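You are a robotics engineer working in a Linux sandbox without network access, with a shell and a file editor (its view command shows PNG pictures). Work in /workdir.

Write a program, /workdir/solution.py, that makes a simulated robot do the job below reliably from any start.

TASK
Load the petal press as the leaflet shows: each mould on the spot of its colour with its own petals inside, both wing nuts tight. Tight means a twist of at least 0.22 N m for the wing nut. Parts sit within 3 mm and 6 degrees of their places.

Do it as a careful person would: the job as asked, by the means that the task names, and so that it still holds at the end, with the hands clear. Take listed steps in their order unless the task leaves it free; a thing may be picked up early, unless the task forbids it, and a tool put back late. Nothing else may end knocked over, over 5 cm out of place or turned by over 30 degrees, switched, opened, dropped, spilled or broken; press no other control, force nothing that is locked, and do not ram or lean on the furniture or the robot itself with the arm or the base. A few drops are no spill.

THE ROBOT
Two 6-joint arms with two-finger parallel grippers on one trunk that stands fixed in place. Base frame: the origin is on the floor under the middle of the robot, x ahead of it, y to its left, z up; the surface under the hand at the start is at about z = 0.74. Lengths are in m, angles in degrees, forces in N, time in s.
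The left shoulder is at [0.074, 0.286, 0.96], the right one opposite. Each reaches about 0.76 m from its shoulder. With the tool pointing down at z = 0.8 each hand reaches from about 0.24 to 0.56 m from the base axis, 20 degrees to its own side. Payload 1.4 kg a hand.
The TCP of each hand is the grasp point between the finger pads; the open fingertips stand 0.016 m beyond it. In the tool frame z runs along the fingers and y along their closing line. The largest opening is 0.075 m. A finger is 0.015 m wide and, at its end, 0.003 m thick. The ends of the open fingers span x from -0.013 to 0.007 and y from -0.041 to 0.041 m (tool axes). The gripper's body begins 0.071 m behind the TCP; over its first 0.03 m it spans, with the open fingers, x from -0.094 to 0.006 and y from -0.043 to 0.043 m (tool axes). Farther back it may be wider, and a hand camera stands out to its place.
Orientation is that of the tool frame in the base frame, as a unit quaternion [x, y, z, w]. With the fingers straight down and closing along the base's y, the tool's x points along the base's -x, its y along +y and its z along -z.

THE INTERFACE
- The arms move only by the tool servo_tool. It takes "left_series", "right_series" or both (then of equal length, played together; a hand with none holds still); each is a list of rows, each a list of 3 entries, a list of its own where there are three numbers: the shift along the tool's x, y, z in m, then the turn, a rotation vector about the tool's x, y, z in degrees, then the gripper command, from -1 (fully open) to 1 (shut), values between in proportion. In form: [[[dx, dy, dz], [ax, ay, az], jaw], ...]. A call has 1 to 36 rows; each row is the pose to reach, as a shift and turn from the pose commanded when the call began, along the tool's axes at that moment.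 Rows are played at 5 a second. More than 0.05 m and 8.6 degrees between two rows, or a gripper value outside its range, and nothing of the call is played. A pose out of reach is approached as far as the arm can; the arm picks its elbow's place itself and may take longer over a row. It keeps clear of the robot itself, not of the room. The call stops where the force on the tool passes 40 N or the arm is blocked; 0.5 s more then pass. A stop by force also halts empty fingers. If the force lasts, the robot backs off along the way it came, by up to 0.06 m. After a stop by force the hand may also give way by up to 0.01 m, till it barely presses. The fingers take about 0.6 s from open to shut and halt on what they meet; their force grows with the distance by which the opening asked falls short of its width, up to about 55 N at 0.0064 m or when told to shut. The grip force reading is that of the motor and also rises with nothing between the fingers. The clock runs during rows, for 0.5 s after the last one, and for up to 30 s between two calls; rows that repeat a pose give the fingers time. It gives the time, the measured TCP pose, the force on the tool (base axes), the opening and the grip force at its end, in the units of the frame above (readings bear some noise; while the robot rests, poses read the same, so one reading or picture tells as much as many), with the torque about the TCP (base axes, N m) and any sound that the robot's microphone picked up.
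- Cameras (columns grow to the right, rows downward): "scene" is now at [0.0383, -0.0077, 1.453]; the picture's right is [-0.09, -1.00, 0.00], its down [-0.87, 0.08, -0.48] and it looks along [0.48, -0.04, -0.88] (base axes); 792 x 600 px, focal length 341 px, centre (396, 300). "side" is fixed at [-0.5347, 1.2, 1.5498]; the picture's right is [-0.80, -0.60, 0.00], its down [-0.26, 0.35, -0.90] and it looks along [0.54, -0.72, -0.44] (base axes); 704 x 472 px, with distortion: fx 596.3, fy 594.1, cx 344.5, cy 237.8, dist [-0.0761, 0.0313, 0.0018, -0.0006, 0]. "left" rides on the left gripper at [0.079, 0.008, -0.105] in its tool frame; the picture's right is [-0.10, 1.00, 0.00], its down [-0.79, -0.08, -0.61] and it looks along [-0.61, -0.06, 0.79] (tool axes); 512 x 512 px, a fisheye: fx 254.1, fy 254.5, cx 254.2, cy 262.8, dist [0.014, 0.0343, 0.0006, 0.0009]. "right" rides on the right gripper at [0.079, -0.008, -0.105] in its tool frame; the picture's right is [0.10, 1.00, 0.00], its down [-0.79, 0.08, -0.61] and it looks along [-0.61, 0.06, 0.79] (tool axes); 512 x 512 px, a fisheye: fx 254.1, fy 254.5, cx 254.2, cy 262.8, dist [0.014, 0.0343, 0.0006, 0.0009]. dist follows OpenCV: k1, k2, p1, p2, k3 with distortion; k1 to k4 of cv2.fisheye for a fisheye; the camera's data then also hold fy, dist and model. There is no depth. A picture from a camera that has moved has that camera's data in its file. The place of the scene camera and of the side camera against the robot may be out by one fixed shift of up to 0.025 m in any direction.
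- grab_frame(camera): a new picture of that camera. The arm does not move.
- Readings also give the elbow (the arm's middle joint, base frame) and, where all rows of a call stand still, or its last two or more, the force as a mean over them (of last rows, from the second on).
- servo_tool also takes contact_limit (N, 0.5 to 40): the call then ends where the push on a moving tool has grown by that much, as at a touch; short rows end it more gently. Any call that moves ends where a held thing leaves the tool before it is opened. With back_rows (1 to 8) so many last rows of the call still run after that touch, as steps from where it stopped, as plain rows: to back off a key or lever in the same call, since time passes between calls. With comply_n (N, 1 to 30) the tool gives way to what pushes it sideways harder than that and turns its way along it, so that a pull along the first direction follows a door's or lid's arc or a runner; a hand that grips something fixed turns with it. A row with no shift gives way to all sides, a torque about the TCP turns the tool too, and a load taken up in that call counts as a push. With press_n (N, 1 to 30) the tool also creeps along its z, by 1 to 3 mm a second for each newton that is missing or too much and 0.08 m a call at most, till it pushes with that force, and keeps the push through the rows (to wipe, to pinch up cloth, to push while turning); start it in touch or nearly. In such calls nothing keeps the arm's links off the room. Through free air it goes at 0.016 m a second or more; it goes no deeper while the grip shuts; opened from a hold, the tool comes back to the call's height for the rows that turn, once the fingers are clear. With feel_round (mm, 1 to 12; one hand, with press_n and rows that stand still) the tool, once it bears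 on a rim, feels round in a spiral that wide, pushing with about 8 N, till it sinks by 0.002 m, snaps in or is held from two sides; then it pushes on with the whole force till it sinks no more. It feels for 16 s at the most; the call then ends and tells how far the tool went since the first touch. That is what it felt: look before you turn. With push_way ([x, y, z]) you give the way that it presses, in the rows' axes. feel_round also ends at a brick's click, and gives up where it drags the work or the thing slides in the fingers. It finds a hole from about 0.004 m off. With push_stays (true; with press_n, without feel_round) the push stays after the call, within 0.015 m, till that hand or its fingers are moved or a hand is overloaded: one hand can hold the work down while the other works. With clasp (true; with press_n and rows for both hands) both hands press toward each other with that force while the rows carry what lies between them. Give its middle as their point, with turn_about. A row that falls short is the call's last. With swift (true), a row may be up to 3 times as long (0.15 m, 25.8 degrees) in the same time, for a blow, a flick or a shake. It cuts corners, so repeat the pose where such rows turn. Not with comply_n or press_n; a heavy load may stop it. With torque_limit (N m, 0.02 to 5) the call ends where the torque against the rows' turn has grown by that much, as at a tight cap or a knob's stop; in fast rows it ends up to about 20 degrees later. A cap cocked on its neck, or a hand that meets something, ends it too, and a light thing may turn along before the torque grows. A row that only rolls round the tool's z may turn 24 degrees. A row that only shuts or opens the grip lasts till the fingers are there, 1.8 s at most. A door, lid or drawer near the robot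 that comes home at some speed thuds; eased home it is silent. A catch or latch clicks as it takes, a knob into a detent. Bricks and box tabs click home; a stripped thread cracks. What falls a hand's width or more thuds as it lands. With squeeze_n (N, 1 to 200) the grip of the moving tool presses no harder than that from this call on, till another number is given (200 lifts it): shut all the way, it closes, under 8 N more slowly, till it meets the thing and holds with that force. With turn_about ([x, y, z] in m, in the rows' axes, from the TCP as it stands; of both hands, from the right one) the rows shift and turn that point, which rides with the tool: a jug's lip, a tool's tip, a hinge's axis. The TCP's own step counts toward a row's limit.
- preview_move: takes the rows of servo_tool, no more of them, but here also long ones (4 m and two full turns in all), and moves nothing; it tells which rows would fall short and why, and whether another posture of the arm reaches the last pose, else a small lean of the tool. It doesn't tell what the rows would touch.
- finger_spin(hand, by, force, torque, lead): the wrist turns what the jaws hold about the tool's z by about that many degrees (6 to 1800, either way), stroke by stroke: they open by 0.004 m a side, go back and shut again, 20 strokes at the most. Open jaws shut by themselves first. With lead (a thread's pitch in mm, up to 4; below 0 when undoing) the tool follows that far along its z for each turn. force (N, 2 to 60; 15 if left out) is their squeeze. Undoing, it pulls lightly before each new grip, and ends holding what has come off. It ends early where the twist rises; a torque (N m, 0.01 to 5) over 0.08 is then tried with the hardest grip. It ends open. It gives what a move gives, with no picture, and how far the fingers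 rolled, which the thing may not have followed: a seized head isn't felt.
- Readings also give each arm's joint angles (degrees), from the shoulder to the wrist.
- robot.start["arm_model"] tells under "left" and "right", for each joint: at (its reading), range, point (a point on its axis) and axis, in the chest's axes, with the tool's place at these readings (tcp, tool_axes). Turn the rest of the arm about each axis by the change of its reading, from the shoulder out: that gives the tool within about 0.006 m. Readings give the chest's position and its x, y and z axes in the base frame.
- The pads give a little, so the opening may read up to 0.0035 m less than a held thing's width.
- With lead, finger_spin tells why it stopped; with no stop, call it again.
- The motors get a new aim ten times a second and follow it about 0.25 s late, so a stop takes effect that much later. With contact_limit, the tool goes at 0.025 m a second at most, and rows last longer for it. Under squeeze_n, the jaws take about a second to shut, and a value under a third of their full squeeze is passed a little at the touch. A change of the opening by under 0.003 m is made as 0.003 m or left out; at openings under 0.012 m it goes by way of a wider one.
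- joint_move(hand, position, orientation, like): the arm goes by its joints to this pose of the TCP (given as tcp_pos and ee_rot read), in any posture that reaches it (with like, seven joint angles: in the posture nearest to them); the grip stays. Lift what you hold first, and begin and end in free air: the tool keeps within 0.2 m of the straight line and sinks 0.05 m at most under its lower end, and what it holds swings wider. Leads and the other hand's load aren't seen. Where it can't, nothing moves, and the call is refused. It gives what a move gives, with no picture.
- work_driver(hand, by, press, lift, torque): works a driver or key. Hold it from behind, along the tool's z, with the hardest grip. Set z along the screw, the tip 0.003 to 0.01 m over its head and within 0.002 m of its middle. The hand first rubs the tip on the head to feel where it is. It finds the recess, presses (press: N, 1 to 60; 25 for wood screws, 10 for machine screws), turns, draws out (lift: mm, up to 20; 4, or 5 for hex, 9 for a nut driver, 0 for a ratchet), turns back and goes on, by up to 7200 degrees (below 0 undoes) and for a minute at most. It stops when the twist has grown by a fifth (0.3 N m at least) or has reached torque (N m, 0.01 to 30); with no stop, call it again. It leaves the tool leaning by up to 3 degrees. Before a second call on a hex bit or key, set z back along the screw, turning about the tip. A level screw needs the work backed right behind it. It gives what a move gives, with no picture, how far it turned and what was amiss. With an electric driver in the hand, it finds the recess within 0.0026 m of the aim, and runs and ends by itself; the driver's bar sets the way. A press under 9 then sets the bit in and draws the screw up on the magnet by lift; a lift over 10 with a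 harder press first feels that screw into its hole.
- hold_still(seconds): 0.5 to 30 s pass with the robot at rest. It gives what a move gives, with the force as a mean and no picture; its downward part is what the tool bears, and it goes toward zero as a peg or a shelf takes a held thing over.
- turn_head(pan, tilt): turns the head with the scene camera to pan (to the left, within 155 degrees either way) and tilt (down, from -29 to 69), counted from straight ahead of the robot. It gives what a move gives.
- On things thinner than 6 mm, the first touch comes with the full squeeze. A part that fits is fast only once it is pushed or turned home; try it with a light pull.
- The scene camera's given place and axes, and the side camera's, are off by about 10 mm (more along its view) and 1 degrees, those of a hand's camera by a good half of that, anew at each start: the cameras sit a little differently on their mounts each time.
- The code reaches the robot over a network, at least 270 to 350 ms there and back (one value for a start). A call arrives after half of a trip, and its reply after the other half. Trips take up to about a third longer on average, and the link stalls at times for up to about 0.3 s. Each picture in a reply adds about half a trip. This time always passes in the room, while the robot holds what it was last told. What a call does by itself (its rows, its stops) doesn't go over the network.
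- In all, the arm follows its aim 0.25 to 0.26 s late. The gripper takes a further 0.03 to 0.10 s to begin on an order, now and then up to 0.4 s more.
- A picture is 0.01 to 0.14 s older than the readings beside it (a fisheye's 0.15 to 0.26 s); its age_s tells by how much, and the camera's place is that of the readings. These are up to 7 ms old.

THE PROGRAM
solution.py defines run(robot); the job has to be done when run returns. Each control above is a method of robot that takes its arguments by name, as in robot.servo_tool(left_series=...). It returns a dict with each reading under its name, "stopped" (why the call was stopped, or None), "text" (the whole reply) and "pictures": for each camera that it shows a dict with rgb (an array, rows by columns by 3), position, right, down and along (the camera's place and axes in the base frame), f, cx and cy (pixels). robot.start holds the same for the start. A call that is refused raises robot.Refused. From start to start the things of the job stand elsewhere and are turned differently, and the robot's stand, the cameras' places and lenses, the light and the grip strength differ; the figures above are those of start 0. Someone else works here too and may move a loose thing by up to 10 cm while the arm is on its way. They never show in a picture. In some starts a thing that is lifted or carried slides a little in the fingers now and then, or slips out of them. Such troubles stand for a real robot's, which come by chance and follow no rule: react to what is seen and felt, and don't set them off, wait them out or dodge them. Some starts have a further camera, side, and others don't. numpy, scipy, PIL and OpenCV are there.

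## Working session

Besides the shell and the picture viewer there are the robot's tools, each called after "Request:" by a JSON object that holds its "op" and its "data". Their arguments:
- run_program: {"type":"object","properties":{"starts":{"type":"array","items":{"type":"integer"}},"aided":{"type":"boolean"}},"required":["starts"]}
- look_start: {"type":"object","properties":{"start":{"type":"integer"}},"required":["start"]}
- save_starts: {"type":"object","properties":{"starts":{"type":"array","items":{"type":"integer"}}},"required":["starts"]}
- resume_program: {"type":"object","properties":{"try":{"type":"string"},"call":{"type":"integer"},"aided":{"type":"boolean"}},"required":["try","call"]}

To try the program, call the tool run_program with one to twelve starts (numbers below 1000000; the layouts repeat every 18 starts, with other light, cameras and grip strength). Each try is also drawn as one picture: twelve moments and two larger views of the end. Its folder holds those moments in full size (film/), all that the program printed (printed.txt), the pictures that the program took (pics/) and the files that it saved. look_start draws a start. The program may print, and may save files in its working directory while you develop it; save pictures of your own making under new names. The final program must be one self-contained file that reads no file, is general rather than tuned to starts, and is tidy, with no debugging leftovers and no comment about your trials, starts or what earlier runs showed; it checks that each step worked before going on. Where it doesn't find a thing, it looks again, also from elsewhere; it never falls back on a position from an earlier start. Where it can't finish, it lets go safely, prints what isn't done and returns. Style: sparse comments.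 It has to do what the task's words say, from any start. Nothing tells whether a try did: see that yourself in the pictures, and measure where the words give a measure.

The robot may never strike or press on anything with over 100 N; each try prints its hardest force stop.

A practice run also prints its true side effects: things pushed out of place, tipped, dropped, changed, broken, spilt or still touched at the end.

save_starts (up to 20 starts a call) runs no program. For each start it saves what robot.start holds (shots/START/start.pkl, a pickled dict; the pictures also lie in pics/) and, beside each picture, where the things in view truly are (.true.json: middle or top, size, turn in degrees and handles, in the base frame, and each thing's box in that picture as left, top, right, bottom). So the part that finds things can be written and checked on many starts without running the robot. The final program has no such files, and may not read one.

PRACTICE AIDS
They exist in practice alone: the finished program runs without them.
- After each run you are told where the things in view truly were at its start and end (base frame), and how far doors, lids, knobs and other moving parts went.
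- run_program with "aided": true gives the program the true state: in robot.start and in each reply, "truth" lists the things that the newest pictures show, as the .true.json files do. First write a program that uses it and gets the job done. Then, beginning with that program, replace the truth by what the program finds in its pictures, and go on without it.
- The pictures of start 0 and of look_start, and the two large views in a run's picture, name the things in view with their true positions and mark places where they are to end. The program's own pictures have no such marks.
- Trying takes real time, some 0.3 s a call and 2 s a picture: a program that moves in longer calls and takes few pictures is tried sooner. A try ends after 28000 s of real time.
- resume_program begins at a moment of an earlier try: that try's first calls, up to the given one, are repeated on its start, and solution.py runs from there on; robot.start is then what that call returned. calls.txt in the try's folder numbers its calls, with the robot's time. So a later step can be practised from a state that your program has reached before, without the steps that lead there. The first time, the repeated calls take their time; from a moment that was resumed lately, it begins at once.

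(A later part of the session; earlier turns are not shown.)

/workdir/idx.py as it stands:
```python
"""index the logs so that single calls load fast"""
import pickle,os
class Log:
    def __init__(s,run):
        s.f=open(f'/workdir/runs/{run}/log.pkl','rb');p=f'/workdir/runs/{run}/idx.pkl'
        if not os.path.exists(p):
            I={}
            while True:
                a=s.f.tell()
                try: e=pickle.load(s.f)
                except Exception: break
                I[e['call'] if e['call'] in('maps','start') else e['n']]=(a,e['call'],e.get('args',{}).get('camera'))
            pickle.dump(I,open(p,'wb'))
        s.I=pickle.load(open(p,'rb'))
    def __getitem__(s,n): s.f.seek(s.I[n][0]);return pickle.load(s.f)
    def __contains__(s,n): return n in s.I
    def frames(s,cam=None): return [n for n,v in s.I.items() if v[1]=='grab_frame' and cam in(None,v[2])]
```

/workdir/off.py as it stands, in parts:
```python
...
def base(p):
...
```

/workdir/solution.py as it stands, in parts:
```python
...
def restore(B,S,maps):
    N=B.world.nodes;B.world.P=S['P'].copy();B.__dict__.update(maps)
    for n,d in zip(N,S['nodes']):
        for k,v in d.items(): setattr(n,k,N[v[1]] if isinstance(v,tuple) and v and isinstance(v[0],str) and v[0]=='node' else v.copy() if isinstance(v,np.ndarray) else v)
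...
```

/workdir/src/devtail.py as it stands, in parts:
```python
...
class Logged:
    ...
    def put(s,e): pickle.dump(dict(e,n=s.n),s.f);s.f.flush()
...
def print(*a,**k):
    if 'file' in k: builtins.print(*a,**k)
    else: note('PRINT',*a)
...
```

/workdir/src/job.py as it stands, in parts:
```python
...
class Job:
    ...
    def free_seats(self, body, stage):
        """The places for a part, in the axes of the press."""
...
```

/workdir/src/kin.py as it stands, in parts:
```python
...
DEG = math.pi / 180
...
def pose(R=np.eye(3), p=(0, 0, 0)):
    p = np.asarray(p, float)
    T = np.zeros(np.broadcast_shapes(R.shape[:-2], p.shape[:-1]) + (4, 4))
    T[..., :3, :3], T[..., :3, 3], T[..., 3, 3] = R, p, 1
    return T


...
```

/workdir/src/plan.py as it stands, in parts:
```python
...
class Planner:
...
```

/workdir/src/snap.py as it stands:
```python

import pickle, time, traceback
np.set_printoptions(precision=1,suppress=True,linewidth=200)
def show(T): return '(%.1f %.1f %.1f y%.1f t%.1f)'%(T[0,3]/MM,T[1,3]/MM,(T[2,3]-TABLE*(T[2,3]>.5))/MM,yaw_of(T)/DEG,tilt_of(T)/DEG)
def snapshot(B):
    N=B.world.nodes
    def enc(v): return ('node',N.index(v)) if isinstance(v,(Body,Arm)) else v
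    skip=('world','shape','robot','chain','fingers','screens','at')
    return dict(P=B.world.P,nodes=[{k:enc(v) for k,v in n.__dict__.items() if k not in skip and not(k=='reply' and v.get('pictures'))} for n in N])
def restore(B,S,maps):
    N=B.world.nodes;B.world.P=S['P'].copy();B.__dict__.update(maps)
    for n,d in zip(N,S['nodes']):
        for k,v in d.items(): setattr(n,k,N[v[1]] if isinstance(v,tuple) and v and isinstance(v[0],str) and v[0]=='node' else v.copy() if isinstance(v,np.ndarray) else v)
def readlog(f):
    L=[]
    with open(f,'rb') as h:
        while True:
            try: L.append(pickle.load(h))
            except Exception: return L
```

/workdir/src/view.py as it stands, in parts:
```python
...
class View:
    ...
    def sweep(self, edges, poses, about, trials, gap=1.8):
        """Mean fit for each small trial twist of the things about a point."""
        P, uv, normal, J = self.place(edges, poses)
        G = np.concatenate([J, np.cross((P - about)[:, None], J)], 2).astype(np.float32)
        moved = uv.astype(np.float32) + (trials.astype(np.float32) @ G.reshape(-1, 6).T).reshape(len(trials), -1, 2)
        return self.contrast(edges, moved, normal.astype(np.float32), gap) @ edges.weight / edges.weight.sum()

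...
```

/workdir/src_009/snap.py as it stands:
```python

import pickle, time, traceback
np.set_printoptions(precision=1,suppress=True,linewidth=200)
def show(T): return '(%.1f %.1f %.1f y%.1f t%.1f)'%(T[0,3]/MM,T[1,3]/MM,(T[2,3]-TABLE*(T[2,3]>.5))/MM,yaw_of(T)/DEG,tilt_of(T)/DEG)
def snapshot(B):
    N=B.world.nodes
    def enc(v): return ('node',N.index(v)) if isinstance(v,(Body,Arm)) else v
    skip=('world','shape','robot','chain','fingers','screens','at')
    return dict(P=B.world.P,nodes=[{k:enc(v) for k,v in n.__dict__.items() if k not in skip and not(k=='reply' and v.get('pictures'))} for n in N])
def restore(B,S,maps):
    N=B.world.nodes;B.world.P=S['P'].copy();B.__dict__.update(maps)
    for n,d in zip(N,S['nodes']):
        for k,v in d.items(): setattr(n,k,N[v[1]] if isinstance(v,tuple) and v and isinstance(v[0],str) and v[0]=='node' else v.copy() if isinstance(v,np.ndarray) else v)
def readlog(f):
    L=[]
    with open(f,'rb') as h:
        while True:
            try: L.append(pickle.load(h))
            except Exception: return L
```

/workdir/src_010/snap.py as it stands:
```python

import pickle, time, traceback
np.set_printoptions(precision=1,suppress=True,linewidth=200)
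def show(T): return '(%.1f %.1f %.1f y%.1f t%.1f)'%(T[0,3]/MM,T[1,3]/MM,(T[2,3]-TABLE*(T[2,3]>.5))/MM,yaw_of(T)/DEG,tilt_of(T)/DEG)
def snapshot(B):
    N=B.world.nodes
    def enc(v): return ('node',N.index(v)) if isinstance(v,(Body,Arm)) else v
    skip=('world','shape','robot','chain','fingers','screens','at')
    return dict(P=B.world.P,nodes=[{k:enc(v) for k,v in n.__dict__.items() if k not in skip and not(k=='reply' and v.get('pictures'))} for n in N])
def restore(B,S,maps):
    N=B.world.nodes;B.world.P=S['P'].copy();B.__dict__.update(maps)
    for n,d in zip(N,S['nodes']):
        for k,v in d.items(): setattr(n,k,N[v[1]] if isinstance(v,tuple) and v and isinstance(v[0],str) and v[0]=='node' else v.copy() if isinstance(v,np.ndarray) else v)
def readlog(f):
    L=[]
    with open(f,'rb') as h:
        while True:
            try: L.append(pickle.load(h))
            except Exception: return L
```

```bash
cd /workdir && f(){ echo "== $1"; awk -v a=$2 -v b=$3 '$1>=a && $1<=b' runs/011_start$1/notes.txt | grep -E "twist|TWISTED|LIMIT|TEXT|width|pick" | sed 's/  */ /g' | cut -c1-230; }; f 3 262 281; f 3 401 417; f 5 295 318; f 9 290 311; f 9 405 428
```

```text
== 3
264 t718 pick nut 2 off [ 0.5 0.2 -0.5] [-0. -0.1 0.1] support 0.69
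265 t723 width 15.8 16.0 17.4
266 t732 twist 178.82 177.66 [-0.1 0.7 -0.7 1. -0.2 1.5] [0.0, 0.0, 0.2] [-5.3, -0.7, -0.1] 15.8
268 t734 TWISTED 178.82 False (124.2 0.1 68.7 y171.3 t0.9) slip 3.22 0.71 (401.3 -156.1 -0.0 y-90.7 t0.0)
271 t744 pick nut 2 off [ 0. -0.6 0.7] [-0.2 0.1 0.1] support 0.76
272 t749 width 15.8 16.0 20.7
273 t752 TEXT servo_tool ['stopped in row 7 (right hand): the torque grew by the amount asked; the commanded pose is now the measured one']
273 t752 LIMIT 37.07 [0.17, 0.01, -0.12]
274 t753 twist 39.07 38.33 [-0.1 0.4 -0.5 -0.8 0.7 1.2] [0.08, -0.21, 0.12] [-5.5, -0.7, 0.2] 15.0
275 t755 TEXT servo_tool ['stopped in row 2 (right hand): the torque grew by the amount asked; the commanded pose is now the measured one']
275 t755 LIMIT 43.66 [-0.02, -0.15, -0.03]
276 t756 twist 45.66 44.35 [ 0.1 -0.7 0.6 -0.8 0.7 1.7] [0.07, 0.23, 0.35] [8.3, -0.6, 0.1] 14.7
277 t757 twist 47.66 45.5 [ 0.1 -0.3 0.7 -1.1 1. 2.7] [-0.05, -0.08, 0.37] [0.0, -1.2, 0.2] 14.7
278 t758 twist 49.66 46.89 [ 0.1 -0.8 0.7 -1.2 1. 3.1] [0.16, -0.15, 0.38] [3.4, -1.1, -0.8] 14.7
279 t759 twist 51.66 48.92 [-0.2 -0.6 0.5 -0.9 0.9 3.2] [0.09, -0.05, 0.6] [6.0, -1.4, -1.2] 14.7
281 t762 TWISTED 51.66 True (124.2 0.1 68.6 y119.5 t0.9) slip -0.03 0.38 (402.1 -155.8 -0.0 y-90.7 t0.0)
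== 3
403 t1128 pick nut 1 off [-0.3 0.3 1.1] [-0.3 0.1 -0.1] support 0.86
404 t1132 width 37.4 37.5 19.7
405 t1135 TEXT servo_tool ['stopped in row 5 (left hand): the torque grew by the amount asked; the commanded pose is now the measured one']
405 t1135 LIMIT 21.68 [0.03, 0.11, -0.11]
406 t1136 twist 23.68 22.39 [ 0.1 0.1 -0.2 -0.8 0.5 1.7] [-0.05, -0.11, 0.15] [-5.0, 4.3, 0.6] 37.2
407 t1139 TEXT servo_tool ['stopped in row 7 (left hand): the held thing left the tool; the commanded pose is now the measured one']
407 t1139 LIMIT 75.62 [0.29, -0.13, -0.03]
408 t1140 twist 77.62 78.75 [ 0. -0.7 0.5 1.9 -0.3 -0.6] [0.6, 0.06, -0.08] [9.8, -9.3, 0.1] 21.3
409 t1143 TEXT servo_tool ['stopped in row 6 (left hand): the held thing left the tool; the commanded pose is now the measured one']
409 t1143 LIMIT 123.12 [-0.12, 0.12, 0.03]
410 t1144 twist 125.12 123.85 [ 0.4 -0.8 1. 2.8 -1.5 2.1] [0.11, 0.23, 0.37] [2.5, -4.0, -2.7] 3.1
411 t1146 twist 127.12 125.3 [ 0.4 0.1 0.7 3.3 -1.4 2.7] [0.06, 0.21, 0.38] [7.5, -10.2, 0.8] 3.1
412 t1147 twist 129.12 127.02 [ 0.4 0.6 0.2 2.9 -1.5 3. ] [-0.38, 0.02, 0.42] [-10.5, 7.5, 0.3] 3.1
413 t1148 twist 131.12 129.11 [ 0.4 -0. 0.6 3.2 -1.7 2.9] [0.18, 0.22, 0.45] [2.6, -6.1, 0.2] 3.1
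414 t1149 twist 133.12 131.15 [ 0.4 0.7 -0.4 3. -1.8 2.9] [-0.23, 0.17, 0.41] [-7.2, 3.4, 0.5] 3.3
415 t1150 twist 135.12 132.57 [ 0.4 0.6 0.2 2.9 -1.8 3.5] [-0.08, 0.17, 0.5] [-4.9, 1.3, -1.0] 3.3
417 t1152 TWISTED 135.12 True (-124.4 -0.3 69.3 y95.6 t2.8) slip 6.4 0.46 (401.6 -155.8 0.1 y-90.6 t0.1)
== 5
295 t761 pick nut 2 off [ 0.5 -0.6 1.1] [-0.1 -0.1 -0.2] support 0.7
296 t766 width 15.7 16.0 17.4
297 t773 twist 178.53 178.71 [ 0.1 0.6 -0.7 0.6 0.1 0.4] [0.0, -0.12, 0.1] [-6.8, -1.2, -0.3] 15.7
299 t775 TWISTED 178.53 False (124.4 -0.1 69.1 y172.3 t0.0) slip 0.77 0.64 (512.5 -106.5 -0.0 y-89.1 t0.1)
302 t786 pick nut 2 off [-1.6 0.5 4. ] [ 0.1 -0.1 0.2] support 0.84
305 t790 pick nut 2 off [-1.3 -0.1 -1.7] [-0.2 0. -0.1] support 0.88
308 t795 pick nut 2 off [ 0.5 -0.1 0.9] [-0. 0.2 -0.1] support 0.79
309 t800 width 15.7 16.0 17.2
310 t809 TEXT servo_tool ['stopped in row 22 (right hand): the torque grew by the amount asked; the commanded pose is now the measured one']
310 t809 LIMIT 155.71 [-0.07, 0.15, -0.1]
311 t810 twist 157.71 156.62 [ 0.1 -0.1 -0.5 1.9 0.4 1.5] [0.16, 0.05, 0.17] [7.1, 1.1, 0.5] 14.7
312 t812 TEXT servo_tool ['stopped in row 3 (right hand): the torque grew by the amount asked; the commanded pose is now the measured one']
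312 t812 LIMIT 167.18 [-0.08, 0.24, -0.11]
313 t813 twist 169.18 167.86 [ 0.1 -0.2 0.4 1.1 -0.6 1.7] [0.04, 0.22, 0.29] [10.3, 0.7, 0.4] 14.7
314 t814 twist 171.18 168.92 [-0.2 1. -1.2 1.7 -0.4 2.8] [-0.02, 0.03, 0.46] [-3.1, -1.4, 0.7] 14.7
315 t815 twist 173.18 170.36 [ 0.1 1.2 -1.6 2. -0.6 3.3] [0.13, 0.14, 0.44] [-3.0, -2.1, 0.1] 14.7
316 t816 twist 175.18 172.16 [-0.1 1.1 -1.4 1.9 -0.6 3.7] [-0.01, 0.06, 0.52] [-5.7, -1.7, -0.1] 14.7
318 t819 TWISTED 175.18 True (124.4 -0.2 68.6 y-1.5 t0.0) slip 2.12 0.58 (512.6 -106.4 -0.0 y-89.1 t0.1)
== 9
291 t798 pick nut 2 off [-0.3 1.5 0.2] [-0.2 -0.1 0.3] support 0.7
292 t803 width 15.8 16.0 17.7
293 t811 twist 178.11 178.17 [ 0.3 0.6 -0.6 0.7 -0.2 0.6] [-0.16, -0.16, -0.01] [-9.3, 3.4, -0.8] 15.6
295 t813 TWISTED 178.11 False (-124.3 -0.0 69.4 y141.3 t0.4) slip 4.57 0.6 (407.2 12.5 0.1 y-89.4 t0.1)
298 t824 pick nut 2 off [-1.2 0.9 1.3] [-0.4 0. -0.8] support 0.53
301 t829 pick nut 2 off [-0.5 0.1 0.5] [ 0.1 0. -0.4] support 0.56
302 t835 width 15.8 16.0 18.0
303 t837 TEXT servo_tool ['stopped in row 4 (left hand): the torque grew by the amount asked; the commanded pose is now the measured one']
303 t837 LIMIT 19.72 [-0.03, 0.1, -0.01]
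304 t838 twist 21.72 20.83 [ 0.1 -0.8 0.8 -1.1 0. 1.2] [0.04, -0.09, 0.17] [1.7, -2.7, -1.3] 14.7
305 t840 TEXT servo_tool ['stopped in row 3 (left hand): the torque grew by the amount asked; the commanded pose is now the measured one']
305 t840 LIMIT 33.65 [-0.13, -0.03, -0.08]
306 t842 twist 35.65 34.24 [-0.2 0.2 -0.2 -0.9 -0.7 1.9] [-0.04, -0.02, 0.3] [-1.3, -1.1, 0.2] 14.5
307 t843 twist 37.65 35.67 [-0.1 -0.6 0.7 -1.3 0.3 2.4] [0.07, -0.05, 0.39] [5.1, -4.8, -0.9] 14.5
308 t844 twist 39.65 37.23 [-0.2 -0.7 0.6 -1.2 0.5 3. ] [0.03, -0.04, 0.48] [3.4, -3.7, -0.1] 14.7
309 t845 twist 41.65 38.98 [ 0. -0.8 0.8 -1.4 0.7 3.2] [0.06, -0.03, 0.54] [2.0, -3.4, 0.8] 14.7
311 t847 TWISTED 41.65 True (-124.3 -0.0 69.3 y97.1 t0.4) slip -3.53 0.5 (406.5 12.8 0.1 y-89.7 t0.1)
== 9
405 t1169 pick nut 1 off [ 0.5 -0.1 0.1] [ 0.2 -0.1 -0.1] support 0.76
406 t1175 width 15.8 16.0 18.2
407 t1183 twist 177.18 176.84 [ 0. 0.7 -0.5 0.6 -0.1 0.9] [0.03, -0.15, 0.21] [0.7, 0.5, 0.0] 16.1
409 t1185 TWISTED 177.18 False (124.2 0.1 69.4 y-167.3 t1.2) slip 0.91 0.53 (406.9 13.9 0.1 y-89.3 t0.0)
412 t1196 pick nut 1 off [-0.5 0.5 1.8] [-0.3 0. 0.3] support 0.53
415 t1200 pick nut 1 off [-0.8 0. 0.4] [-0.1 0. 0.1] support 0.52
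416 t1206 width 16.1 16.0 18.1
417 t1208 TEXT servo_tool ['stopped in row 4 (right hand): the torque grew by the amount asked; the commanded pose is now the measured one']
417 t1208 LIMIT 23.5 [0.04, 0.0, -0.03]
418 t1210 twist 25.5 24.19 [ 0.2 -0.8 0.7 -0.9 0.8 1.8] [0.01, 0.21, 0.18] [5.5, 1.6, -0.2] 14.7
419 t1211 TEXT servo_tool ['stopped in row 3 (right hand): the torque grew by the amount asked; the commanded pose is now the measured one']
419 t1211 LIMIT 38.7 [-0.03, -0.02, 0.02]
420 t1213 twist 40.7 39.02 [ 0.1 0.3 -0.5 -0.4 0.8 2.1] [0.28, -0.11, 0.31] [-4.1, -4.3, 0.5] 14.7
421 t1214 twist 42.7 40.44 [ 0.1 -0.7 0.6 -0.8 0.9 2.8] [-0.08, 0.25, 0.43] [5.0, 0.8, -0.2] 14.7
422 t1215 twist 44.7 42.19 [ 0.2 -0.7 0.5 -0.8 0.8 2.9] [0.05, 0.25, 0.47] [6.0, 1.4, 0.5] 14.7
423 t1216 twist 46.7 43.82 [ 0.1 -0.4 0.7 -1. 1. 3.5] [0.09, 0.13, 0.46] [3.5, 1.0, 0.1] 14.7
424 t1217 twist 48.7 45.54 [ 0.2 -0.7 0.6 -0.9 1. 3.6] [0.02, 0.05, 0.53] [4.8, 1.4, 0.3] 14.7
426 t1219 TWISTED 48.7 True (124.3 0.2 69.3 y147.8 t0.9) slip 4.14 0.53 (407.1 13.5 0.1 y-89.5 t0.0)
```

```bash
cd /workdir && f(){ echo "== $1"; awk -v a=$2 -v b=$3 '$1>=a && $1<=b' runs/011_start$1/notes.txt | grep -E "twist|TWISTED|LIMIT|TEXT|width|pick" | sed 's/  */ /g' | cut -c1-230; }; f 8 385 427
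```

```text
== 8
385 t854 twist 176.0 175.68 [ 0. 0.7 -0.6 0.9 -0.1 0.8] [-0.05, -0.02, 0.04] [-3.1, 0.8, -0.1] 15.6
386 t855 twist 179.15 178.59 [ 0. 0.8 -0.8 0.9 0.8 1. ] [0.0, -0.04, 0.14] [-3.2, 2.1, 0.0] 15.6
388 t857 TWISTED 179.15 False (-124.4 0.1 70.2 y-51.5 t0.2) slip -2.76 0.83 (402.7 -6.1 0.1 y-89.0 t0.1)
391 t868 pick nut 2 off [0.4 0.1 1.8] [-0.1 -0. -0. ] support 0.65
394 t873 pick nut 2 off [-0.1 0.2 -0. ] [ 0.1 -0.1 -0.1] support 0.69
395 t878 width 15.8 16.0 18.9
396 t880 twist 16.0 15.85 [-0. -0.5 0.2 -0.3 0.5 0.5] [0.16, 0.08, 0.12] [5.4, -3.6, 0.4] 15.8
397 t881 twist 32.0 31.68 [-0.1 -0.7 0.4 -0.5 0.6 0.5] [0.08, 0.05, 0.17] [0.8, -0.8, -0.2] 15.8
398 t882 twist 48.0 47.57 [ 0.1 -0.6 0.4 -0.5 0.9 0.7] [0.05, 0.07, 0.18] [2.4, -1.0, -2.0] 15.8
399 t884 twist 64.0 63.94 [ 0.1 -0.6 0.3 -0.4 0.6 0.3] [0.12, 0.09, 0.09] [2.3, -0.9, -0.8] 15.8
400 t885 twist 80.0 79.55 [ 0.1 -0.3 0.2 -0.3 0.9 0.7] [-0.04, -0.04, 0.15] [1.4, -1.0, -0.3] 15.8
401 t886 twist 96.0 95.85 [ 0.1 0.8 -0.9 1.2 0.8 0.4] [-0.02, -0.15, 0.16] [-3.1, 0.6, 0.6] 15.8
402 t888 twist 112.0 111.34 [ 0.2 0.7 -0.7 1. 0.9 1. ] [0.0, -0.11, 0.14] [-3.4, 2.2, 0.0] 15.8
403 t889 twist 128.0 127.82 [ 0.1 0.8 -0.9 1.1 0.8 0.5] [0.04, -0.2, 0.18] [-8.8, 3.5, 0.0] 15.8
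404 t890 twist 144.0 143.73 [ 0.1 0.7 -0.9 1.2 0.7 0.6] [0.08, -0.08, 0.1] [-5.4, 1.0, -0.1] 15.6
405 t892 twist 160.0 159.87 [ 0. 0.5 -0.6 0.7 0.6 0.5] [0.0, -0.23, 0.11] [-7.4, 2.2, -0.3] 15.6
406 t893 twist 176.0 175.86 [ 0.1 0.5 -0.5 0.6 -0.3 0.7] [-0.08, -0.06, 0.1] [-5.9, 2.3, -0.5] 15.6
407 t894 twist 176.95 176.89 [ 0.1 -0.7 -0.6 0.6 0.6 0.4] [0.06, -0.02, 0.1] [1.2, -1.9, -3.6] 15.6
409 t897 TWISTED 176.95 False (-124.4 0.1 69.7 y129.8 t0.3) slip -1.74 0.79 (402.9 -5.7 0.1 y-88.9 t0.1)
412 t907 pick nut 2 off [ 0.1 -1. -0.6] [ 0.2 -0.1 0.2] support 0.72
413 t912 width 15.8 16.0 18.2
414 t914 twist 16.0 15.76 [-0.1 -0.7 0.6 -0.7 0.4 0.5] [0.09, 0.02, 0.15] [0.9, -1.0, -0.3] 15.8
415 t915 twist 32.0 31.83 [ 0. -0.7 0.7 -0.8 0.6 0.5] [0.14, 0.07, 0.17] [5.6, -5.3, 0.2] 15.8
416 t917 twist 48.0 47.69 [ 0.1 -0.6 0.5 -0.6 0.8 0.6] [0.13, -0.06, 0.12] [-1.4, -0.9, 0.4] 15.8
417 t918 twist 64.0 63.64 [ 0.4 -0.6 0.4 -0.5 1. 0.9] [0.02, 0.07, 0.16] [-0.3, -1.0, -1.5] 15.8
418 t920 twist 80.0 79.77 [ 0.2 -0.3 0.4 -0.6 0.8 0.6] [0.14, 0.02, 0.16] [5.0, -4.1, 0.1] 15.8
419 t921 twist 96.0 95.15 [ 0.1 0.7 -0.7 0.9 0.9 1.2] [-0.02, -0.16, 0.22] [-8.3, 2.1, 0.3] 15.8
420 t922 twist 112.0 110.94 [ 0.2 0.7 -0.7 1. 1. 1.4] [0.09, -0.2, 0.2] [-3.5, 1.1, -0.2] 16.0
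421 t924 twist 128.0 127.54 [ 0.2 0.7 -0.7 0.9 0.9 0.9] [0.05, -0.13, 0.12] [-5.8, 1.9, -0.5] 15.6
422 t926 twist 144.0 142.88 [-0. 0.5 -0.3 0.6 0.6 1.5] [-0.1, -0.1, 0.19] [-4.4, 0.9, 1.5] 15.2
423 t927 twist 160.0 157.58 [-0.1 0.5 -0.4 1. 0.5 2.8] [0.05, 0.13, 0.46] [0.4, -1.3, 0.2] 15.4
424 t928 twist 162.0 159.28 [-0.1 -0. -0.5 1.1 0.3 3.4] [0.15, 0.24, 0.48] [-3.3, -0.3, -2.7] 15.0
425 t930 twist 164.0 160.91 [ 0.1 0.7 -0.6 1.2 0.5 3.5] [0.41, 0.39, 0.62] [-5.1, 0.7, 0.0] 14.8
427 t932 TWISTED 164.0 True (-124.4 0.1 69.2 y-42.4 t0.4) slip -7.92 0.48 (402.9 -5.5 0.1 y-88.9 t0.1)
```

```bash
cd /workdir && awk '$1>=234 && $1<=247' runs/011_start10/notes.txt | cut -c1-200; awk '$1>=419' runs/011_start3/notes.txt | head -8| cut -c1-200; python lv.py 011_start3 268 271 281 417 424 426 o s=2 f=a.png; python lv.py 011_start10 238 241 o s=2 c=0,0,512,512 f=b.png
```

```text
236 t540 track right camera 0.92 missed: [('washer 1', 31, 0.36)]
236 t540 seek white lid 0.23 (595.3 112.0 0.0 y168.9 t0.0)
236 t540 THREAD 7.59
236 t540 down [-0.1 -0.1  7.6]
239 t546 track right camera 0.91 missed: []
239 t546 confirm nut 2 0.74 0.25 [ 0.1 -0.2  0.1 -0.   0.1  0.1]
239 t546 RESULT nut 2 True True [-0.1 -0.3  0. ] [-0.7  1.5  0.1] support 0.73 0.74
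239 t546 WRENCH right 15.0 -57.5 132.5
241 t552 rest [ 0.  -0.   0.2 -0.3  0.3  0. ] [ 0.9  0.2 -0.3]
242 t552 track right camera 0.93 missed: []
242 t552 seek white lid 0.25 (597.0 112.2 0.0 y-124.0 t0.0)
242 t552 PRINT things have moved near nut 2
243 t552 track right camera 0.92 missed: []
243 t552 seek white lid 0.25 (622.2 158.7 0.0 y-148.5 t0.0)
243 t552 WRENCH right 15.0 -57.5 132.5
245 t559 rest [ 0.   0.  -0.4  0.4 -0.1 -0. ] [-0.   0.2  1.3]
246 t559 track right camera 0.92 missed: []
246 t559 seek white lid 0.25 (623.1 167.7 0.0 y-50.5 t0.0)
246 t559 PRINT things have moved near nut 2
247 t559 track right camera 0.92 missed: []
247 t559 seek white lid 0.25 (622.2 158.7 0.0 y-148.5 t0.0)
247 t559 WRENCH right 15.0 -57.5 132.5
420 t1162 track head camera 0.75 missed: []
420 t1162 seek base 0.32 (626.8 -234.2 0.0 y-91.2 t0.0)
420 t1162 PRINT The press is loaded and tight.
420 t1162 RAMP 0.7
420 t1162 WRENCH right 15.0 -92.5 97.5
422 t1171 rest [-0.   0.  -0.2  0.4 -0.1 -0. ] [-0.8  0.   0.3]
423 t1171 track right camera 0.8 missed: [('nut 1', 23, 0.29)]
424 t1175 rest [-0.  -0.1  0.   0.1 -0.1 -0.2] [-0.6  0.   0.2]
```

View /workdir/a.png

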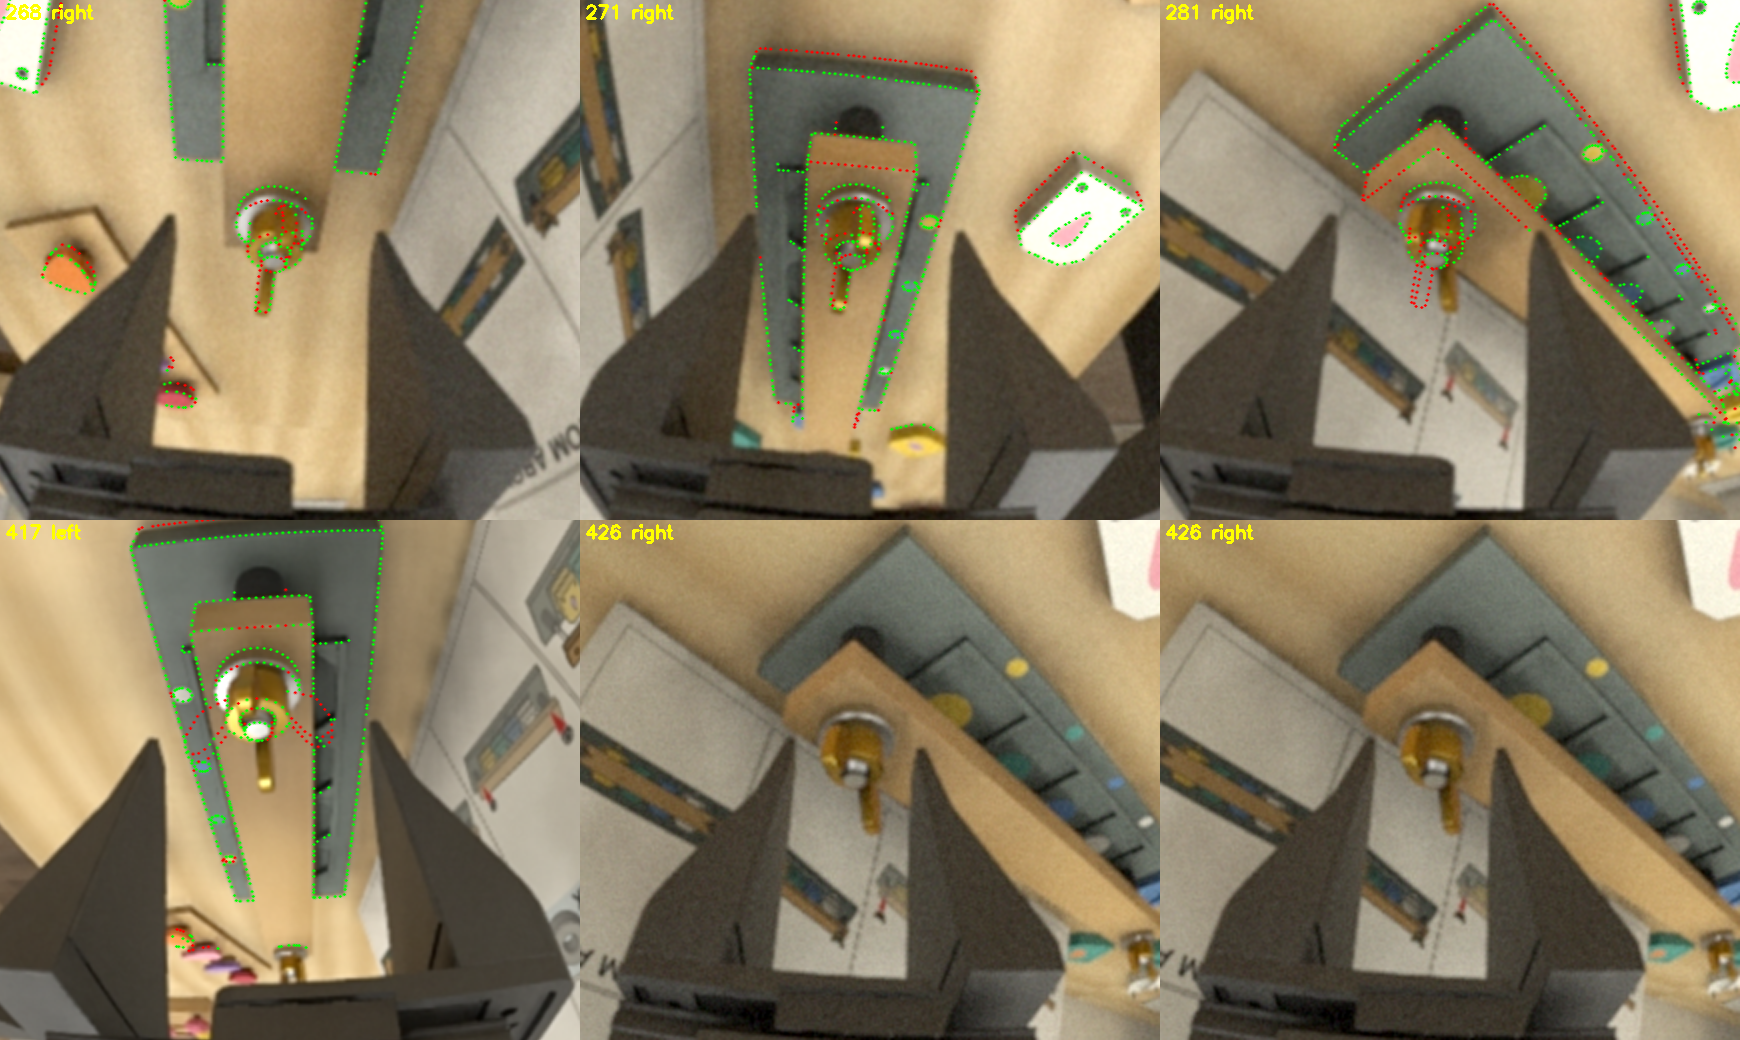

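```bash
cd /workdir && for s in 0 3 5 8 9 10; do echo == $s; awk '$1>5' runs/011_start$s/notes.txt | grep -E "seek|track head" | cut -c1-110 | awk '{k=$4 $5; if (k!=p || $3=="track") print; p=k}' | head -24; done; awk '$1>=184 && $1<=200' runs/011_start10/notes.txt | grep -v seek | cut -c1-170
```

```text
== 0
484 t975 track head camera 0.88 missed: []
== 3
420 t1162 track head camera 0.75 missed: []
420 t1162 seek base 0.32 (626.8 -234.2 0.0 y-91.2 t0.0)
== 5
406 t1035 seek yellow lid 0.71 (544.1 101.1 0.0 y85.9 t0.0)
457 t1139 track head camera 0.91 missed: []
== 8
394 t873 seek white lower mould 0.78 (294.5 242.4 0.0 y177.2 t0.0)
== 9
274 t740 seek white lid 0.85 (293.0 188.2 0.0 y115.9 t0.0)
295 t813 seek teal lid 0.81 (292.8 268.8 0.0 y-80.4 t0.0)
429 t1228 track head camera 0.93 missed: [('nut 1', 13, 0.38), ('nut 2', 12, 0.42)]
429 t1228 seek nut 1 0.49 (255.6 329.4 0.0 y28.7 t0.0)
429 t1228 seek nut 2 0.49 (255.6 329.4 0.0 y28.7 t0.0)
== 10
140 t327 seek white lid 0.26 (596.4 125.6 0.0 y151.4 t0.0)
152 t354 track head camera 0.96 missed: []
152 t354 seek white lid 0.83 (622.1 156.3 0.0 y-152.5 t0.0)
261 t587 track head camera 0.96 missed: []
261 t587 seek white lid 0.84 (622.1 156.3 0.0 y-152.5 t0.0)
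184 t422 track right camera 0.83 missed: []
184 t422 confirm nut 1 0.73 0.25 [-0.1  0.6 -0.4 -0.1  0.1  0.1]
184 t422 RESULT nut 1 True True [-1.5  0.2  0.3] [-0.2  0.4  0.4] support 0.73 0.73
184 t422 PLAN nut 2 right -28 37.5 15.3 False (622.3 -400.2 0.0 y158.7 t0.0) (340.0 -400.0 0.0 y180.0 t0.0)
186 t432 rest [-0.1 -0.3  0.  -0.   0.2 -0.1] [ 0.4 -1.5  2.2]
187 t432 track right camera 0.9 missed: []
188 t436 rest [ 0.1  0.1  0.4 -0.3  0.1  0. ] [-0.9  1.1 -2.4]
190 t439 track right camera 0.87 missed: []
190 t439 pick nut 2 off [-1.1  0.4  2.3] [-0.   0.  -0.1] support 0.86
193 t443 track right camera 0.83 missed: []
193 t443 pick nut 2 off [-0.2  0.6  0.7] [ 0.1 -0.2  0. ] support 0.79
194 t446 width 15.9 37.5 58.5
194 t446 PRINT the grip on nut 2 failed
198 t453 track right camera 0.89 missed: []
198 t453 PLAN nut 2 right -28 16.0 7.7 False (621.1 -403.9 0.0 y-129.4 t0.0) (340.0 -260.0 0.0 y90.0 t0.0)
200 t459 rest [ 0.  -0.2 -0.1  0.2 -0.  -0.1] [0.5 0.1 2.7]
```

```bash
cd /workdir && f(){ echo "== $1"; awk -v a=$2 -v b=$3 '$1>=a && $1<=b' runs/011_start$1/notes.txt | grep -E "twist|TWISTED|LIMIT|TEXT" | sed 's/  */ /g' | cut -c1-130; }; f 5 319 440; python mock.py $(seq 0 17) v 2>&1 | grep -E "^==|WRENCH|layout" | cut -c1-100 | head -70; cat mock.py | head -60
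```

```text
== 5
331 t857 twist 97.17 97.21 [ 0.2 0. 0.6 -0.1 0.4 0.4] [-0.01, -0.17, 0.16] [-16.1, 4.9, -0.1] 15.7
333 t860 TWISTED 97.17 False (-124.5 -0.0 76.0 y-21.6 t0.1) slip -0.87 0.82 (512.5 -106.0 -0.0 y-89.3 t0.1)
341 t880 twist 79.51 79.64 [ 0.1 0.6 -0.7 0.7 0.7 0.1] [0.0, -0.11, 0.13] [-12.9, 5.4, 0.1] 37.4
343 t882 TWISTED 79.51 False (-124.6 -0.0 75.9 y-101.3 t0.1) slip -0.38 0.62 (512.2 -106.0 -0.0 y-89.3 t0.1)
348 t900 twist 99.56 99.47 [ 0.1 0.5 -0.3 0.3 0.4 0.4] [-0.02, -0.23, 0.1] [-16.1, 6.3, 0.0] 15.7
350 t902 TWISTED 99.56 False (-124.5 -0.1 75.6 y158.7 t0.1) slip -0.44 0.77 (512.3 -106.0 -0.0 y-89.3 t0.1)
361 t929 twist 80.04 80.05 [0.1 0.3 0.1 0.1 0.5 0.3] [0.07, -0.08, 0.11] [9.8, -5.3, 2.0] 37.4
363 t931 TWISTED 80.04 False (-124.7 -0.2 75.5 y78.8 t0.3) slip -0.44 0.69 (512.1 -106.0 -0.0 y-89.4 t0.1)
377 t965 twist 99.68 99.42 [ 0. 0.8 -1.1 0.8 0.8 0.4] [0.02, -0.17, 0.09] [-16.6, 6.3, -0.1] 15.7
379 t968 TWISTED 99.68 False (-124.4 -0.2 75.0 y-20.7 t0.4) slip -0.03 0.71 (512.7 -106.0 -0.0 y-89.3 t0.1)
387 t988 twist 80.69 80.59 [ 0.1 1. -1.4 1.1 0.4 0.4] [-0.02, -0.18, 0.07] [-12.0, 4.2, 0.6] 37.4
389 t990 TWISTED 80.69 False (-124.5 -0.3 74.8 y-101.6 t0.4) slip -0.8 0.73 (512.4 -106.0 -0.0 y-89.3 t0.1)
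397 t1014 twist 98.96 98.63 [ 0.2 1.3 -2. 2. 0.6 0.7] [-0.04, -0.09, 0.07] [-12.2, 4.3, 0.3] 15.7
399 t1017 TWISTED 98.96 False (-124.4 -0.3 74.4 y158.7 t0.2) slip -0.75 0.77 (512.5 -106.1 -0.0 y-89.4 t0.1)
404 t1033 twist 79.08 79.4 [ 0.1 0.6 -0.8 1.1 0.4 -0.1] [0.1, -0.1, 0.1] [-11.0, 3.2, -0.7] 37.8
406 t1035 TWISTED 79.08 False (-124.5 -0.4 74.2 y79.2 t0.0) slip -0.65 0.79 (512.4 -106.1 -0.0 y-89.4 t0.1)
414 t1059 twist 100.52 100.33 [ 0.1 1.1 -1.4 1.1 0.6 0.5] [0.04, 0.09, 0.09] [1.0, -0.8, 0.6] 15.7
416 t1061 TWISTED 100.52 False (-124.4 -0.4 73.9 y-21.6 t0.0) slip -0.48 0.79 (512.5 -106.0 -0.0 y-89.4 t0.1)
424 t1081 twist 79.21 79.08 [ 0.1 0.6 -0.4 0.6 0.6 0.5] [-0.02, -0.05, 0.13] [-2.0, 1.4, 0.9] 37.4
426 t1083 TWISTED 79.21 False (-124.6 -0.4 73.6 y-101.1 t0.0) slip -0.39 0.81 (512.4 -105.9 -0.0 y-89.4 t0.0)
== 0 0 18 s {'rows': 3546, 'gap': (3.3, array([0., 0., 0., 0., 0., 0.]))} [4, 4]
WRENCH right 14.999999999999998 -82.5 107.5
WRENCH left 14.999999999999998 -132.5 57.50000000000001
== 1 0 17 s {'rows': 3771, 'gap': (-3.5, array([0., 0., 0., 0., 0., 0.]))} [5, 5]
WRENCH left 14.999999999999998 -122.49999999999999 67.5
WRENCH right 14.999999999999998 -70.00000000000001 119.99999999999999
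"""dry run of the job on explored layouts (layouts.pkl), with ideal arms and no pictures: mock.py 0 1 2 [v] [r=seed]"""
from lv import *
import dev
V='v' in sys.argv;O=dict(a.split('=') for a in sys.argv if '=' in a);LAY=pickle.load(open('layouts.pkl','rb'))
def nt(*a):
    if V or a[0] in('PLAN','WRENCH'): OUT.append(a)
dev.note=nt
R=opening('009_start0')[1];R.Refused=KeyError
def dry(s,seed):
    job=Job(R);B=job.bench;restore(B,*LAY[s]);stat=dict(rows=0,gap=(9,))
    if seed:
        g=np.random.default_rng(seed*100+s)
        for b in B.lowers+B.lids+B.nuts: b.local=b.local@flat(0,0,0,g.uniform(0,6.3))
        if g.random()<.3: B.base.local=B.base.local@flat(0,0,0,math.pi)
    for b in B.parts:
        if not b.known: b.put(flat(.52,-.345,TABLE),1e-3)
    def play(s,path,**k):
        qs=[s.q]
        for e in path:
            q,s.opening=e if isinstance(e,tuple) else (e,s.opening)
            qs+=[(qs[-1]+q)/2,q];stat['rows']+=1
        if len(path)>6:
            r=Room(B,B.parts+[B.board],.7);r.ROBOT_FRONT=-1
            stat['gap']=min(stat['gap'],(round(float(r.hand(s,np.array([s.pose(q=q) for q in qs]),s.width).min()/MM),1),OUT[-1][1] if OUT else ''))
        s.q=s.goal=q;s.parked=False
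        if 'squeeze_n' in k: s.width=job.w
        elif s.opening>0: s.width=s.opening
    Arm.play=play;Arm.led=lambda s,p:list(p);Arm.strain=lambda *a,**k:0;Arm.anchor=lambda *a:True
    def look(s,arm,wanted=None):
        for b in s.parts: b.seen,b.support=20,1.
    def confirm(s,view,arm,body,seat,sigma,least): body.local=body.seat=seat
    def survey(s): s.changed=False
    Bench.look=look;Bench.survey=survey;Bench.picture=Bench.follow=lambda *a:None;Bench.confirm=confirm
    g0=job.grasp;turn={}
    def grasp(arm,body,grip,sq): job.w=grip.width-MM;return g0(arm,body,grip,sq)
    def stroke(arm,nut,room):
        arm.play(job.swing(arm,arm.pose(),nut.pose()[:3,3],0,-room));turn[nut]=turn.get(nut,[])+[round(room/DEG)];return room,sum(turn[nut])>700
    job.grasp=grasp;job.stroke=stroke;job.PATIENCE=4
    t=time.time()
    for arm in B.arms[::-1]: list(job.look_round(arm, ((0.15, 0.92, 0.0, 0.075), (0.25, 0.88, 0.9, 0.0), (0.12, 0.87, -1.3, 0.04))))
    job.work();print('==',s,seed,round(time.time()-t),'s',stat,[len(v) for v in turn.values()]);return job
if __name__=='__main__':
  for s in [int(a) for a in sys.argv[1:] if a.isdigit()]:
   for seed in eval(O.get('r','[0]')):
    OUT=[];seen=set();dev.print=lambda *a:(str(a) in seen or 'loaded' in str(a) or 'Not done' in str(a) or print(*a),seen.add(str(a)))
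    dry(s,seed)
    if V:
        for o in OUT: print(*o)
    elif 'q' not in sys.argv: print('   ',' '.join('%s:%s%d/%.0f%s'%(o[1][:3],o[2][0],o[3],o[5],('x' if o[4]==44 else '')+('' if o[6] else '>')) if o[0]=='PLAN' else 'W%s%d/%d'%(o[1][0],o[2],o[4]-o[3]) for o in OUT if o[0]!='PLAN' or o[5]>5 or not o[6]))
```

```bash
cd /workdir && cat > an36.py <<'E'
from mock import *
import mock
for s in range(18):
    mock.OUT=[]
    job=Job(R);B=job.bench;restore(B,*LAY[s])
    for st in job.stages:
        for b in st:
            seat=job.free_seats(b,st)[0];b.put(B.base.pose()@seat,1e-4,B.base);b.seat=seat
    o=[]
    for n in B.nuts:
        a,l,lo,hi=Planner(B,n,holds=[(0,50)]).sweep();o.append((a.name,round(l/DEG),round(lo/DEG),round(hi/DEG),round((hi-lo)/DEG),(n.pose()[:2,3]*1000).round()))
    print(s,*o)
E
python an36.py; awk '$1>=426 && $1<=440' runs/011_start5/notes.txt | cut -c1-150; python lv.py 011_start5 426 429 432 435 438 441 o s=2 f=a.png
```

```text
0 ('left', 15, -132, 58, 190, array([412.,  25.])) ('right', 15, -82, 108, 190, array([ 418., -224.]))
1 ('right', 15, -70, 120, 190, array([ 397., -140.])) ('left', 15, -122, 68, 190, array([423., 107.]))
2 ('left', 34, -85, 35, 120, array([564.,  50.])) ('right', 15, -85, 105, 190, array([ 559., -198.]))
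3 ('left', 15, -138, 52, 190, array([400., -26.])) ('right', 15, -92, 97, 190, array([ 401., -274.]))
4 ('left', 15, -130, 60, 190, array([406.,  15.])) ('right', 15, -82, 108, 190, array([ 410., -233.]))
5 ('left', 28, -100, 35, 135, array([521.,  13.])) ('right', 15, -88, 102, 190, array([ 524., -235.]))
6 ('right', 15, -50, 115, 165, array([501., -27.])) ('right', 15, -92, 97, 190, array([ 500., -275.]))
7 ('left', 15, -115, 50, 165, array([503.,  30.])) ('right', 15, -85, 105, 190, array([ 513., -218.]))
8 ('left', 15, -122, 68, 190, array([413., 122.])) ('right', 15, -70, 120, 190, array([ 415., -126.]))
9 ('left', 15, -120, 70, 190, array([403., 137.])) ('right', 15, -70, 120, 190, array([ 406., -111.]))
10 ('right', 15, -63, 128, 190, array([468., -37.])) ('right', 15, -92, 97, 190, array([ 481., -285.]))
11 ('left', 15, -125, 65, 190, array([418.,  93.])) ('right', 15, -72, 117, 190, array([ 393., -154.]))
12 ('left', 15, -138, 52, 190, array([390.,  16.])) ('right', 15, -82, 108, 190, array([ 372., -232.]))
13 ('left', 15, -112, 78, 190, array([505., 166.])) ('right', 15, -68, 122, 190, array([487., -82.]))
14 ('left', 15, -117, 72, 190, array([503., 118.])) ('right', 15, -72, 117, 190, array([ 512., -130.]))
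15 ('left', 15, -138, 52, 190, array([422., -44.])) ('right', 15, -92, 97, 190, array([ 413., -292.]))
16 ('left', 15, -125, 65, 190, array([505.,  48.])) ('right', 15, -82, 108, 190, array([ 471., -198.]))
17 ('right', 15, -68, 122, 190, array([413., -59.])) ('right', 15, -97, 92, 190, array([ 408., -308.]))
426 t1083 track left camera 0.84 missed: []
426 t1083 TWISTED 79.21 False (-124.6 -0.4 73.6 y-101.1 t0.0) slip -0.39 0.81 (512.4 -105.9 -0.0 y-89.4 t0.0)
427 t1090 rest [ 0.  -0.1 -0.2  0.2 -0.1 -0.2] [0.1 0.1 1.3]
429 t1092 track left camera 0.9 missed: []
429 t1092 pick nut 1 off [0.7 0.6 2. ] [-0.3  0.1 -0.9] support 0.83
432 t1096 track left camera 0.9 missed: []
432 t1096 pick nut 1 off [ 1.5 -0.1  5. ] [ 0.  -0.2 -0.9] support 0.75
435 t1102 track left camera 0.89 missed: [('nut 2', 13, 0.31)]
435 t1102 pick nut 1 off [-1.1 -2.8  6. ] [ 0.  -1.6 -2.6] support 0.68
438 t1107 track left camera 0.9 missed: [('washer 2', 35, 0.38), ('nut 1', 52, 0.31), ('nut 2', 23, 0.27)]
438 t1107 PRINT nut 1 is not as it was
439 t1107 track left camera 0.9 missed: [('nut 1', 52, 0.34), ('nut 2', 23, 0.24)]
439 t1107 WRENCH left 28.0 -100.0 40.0
```

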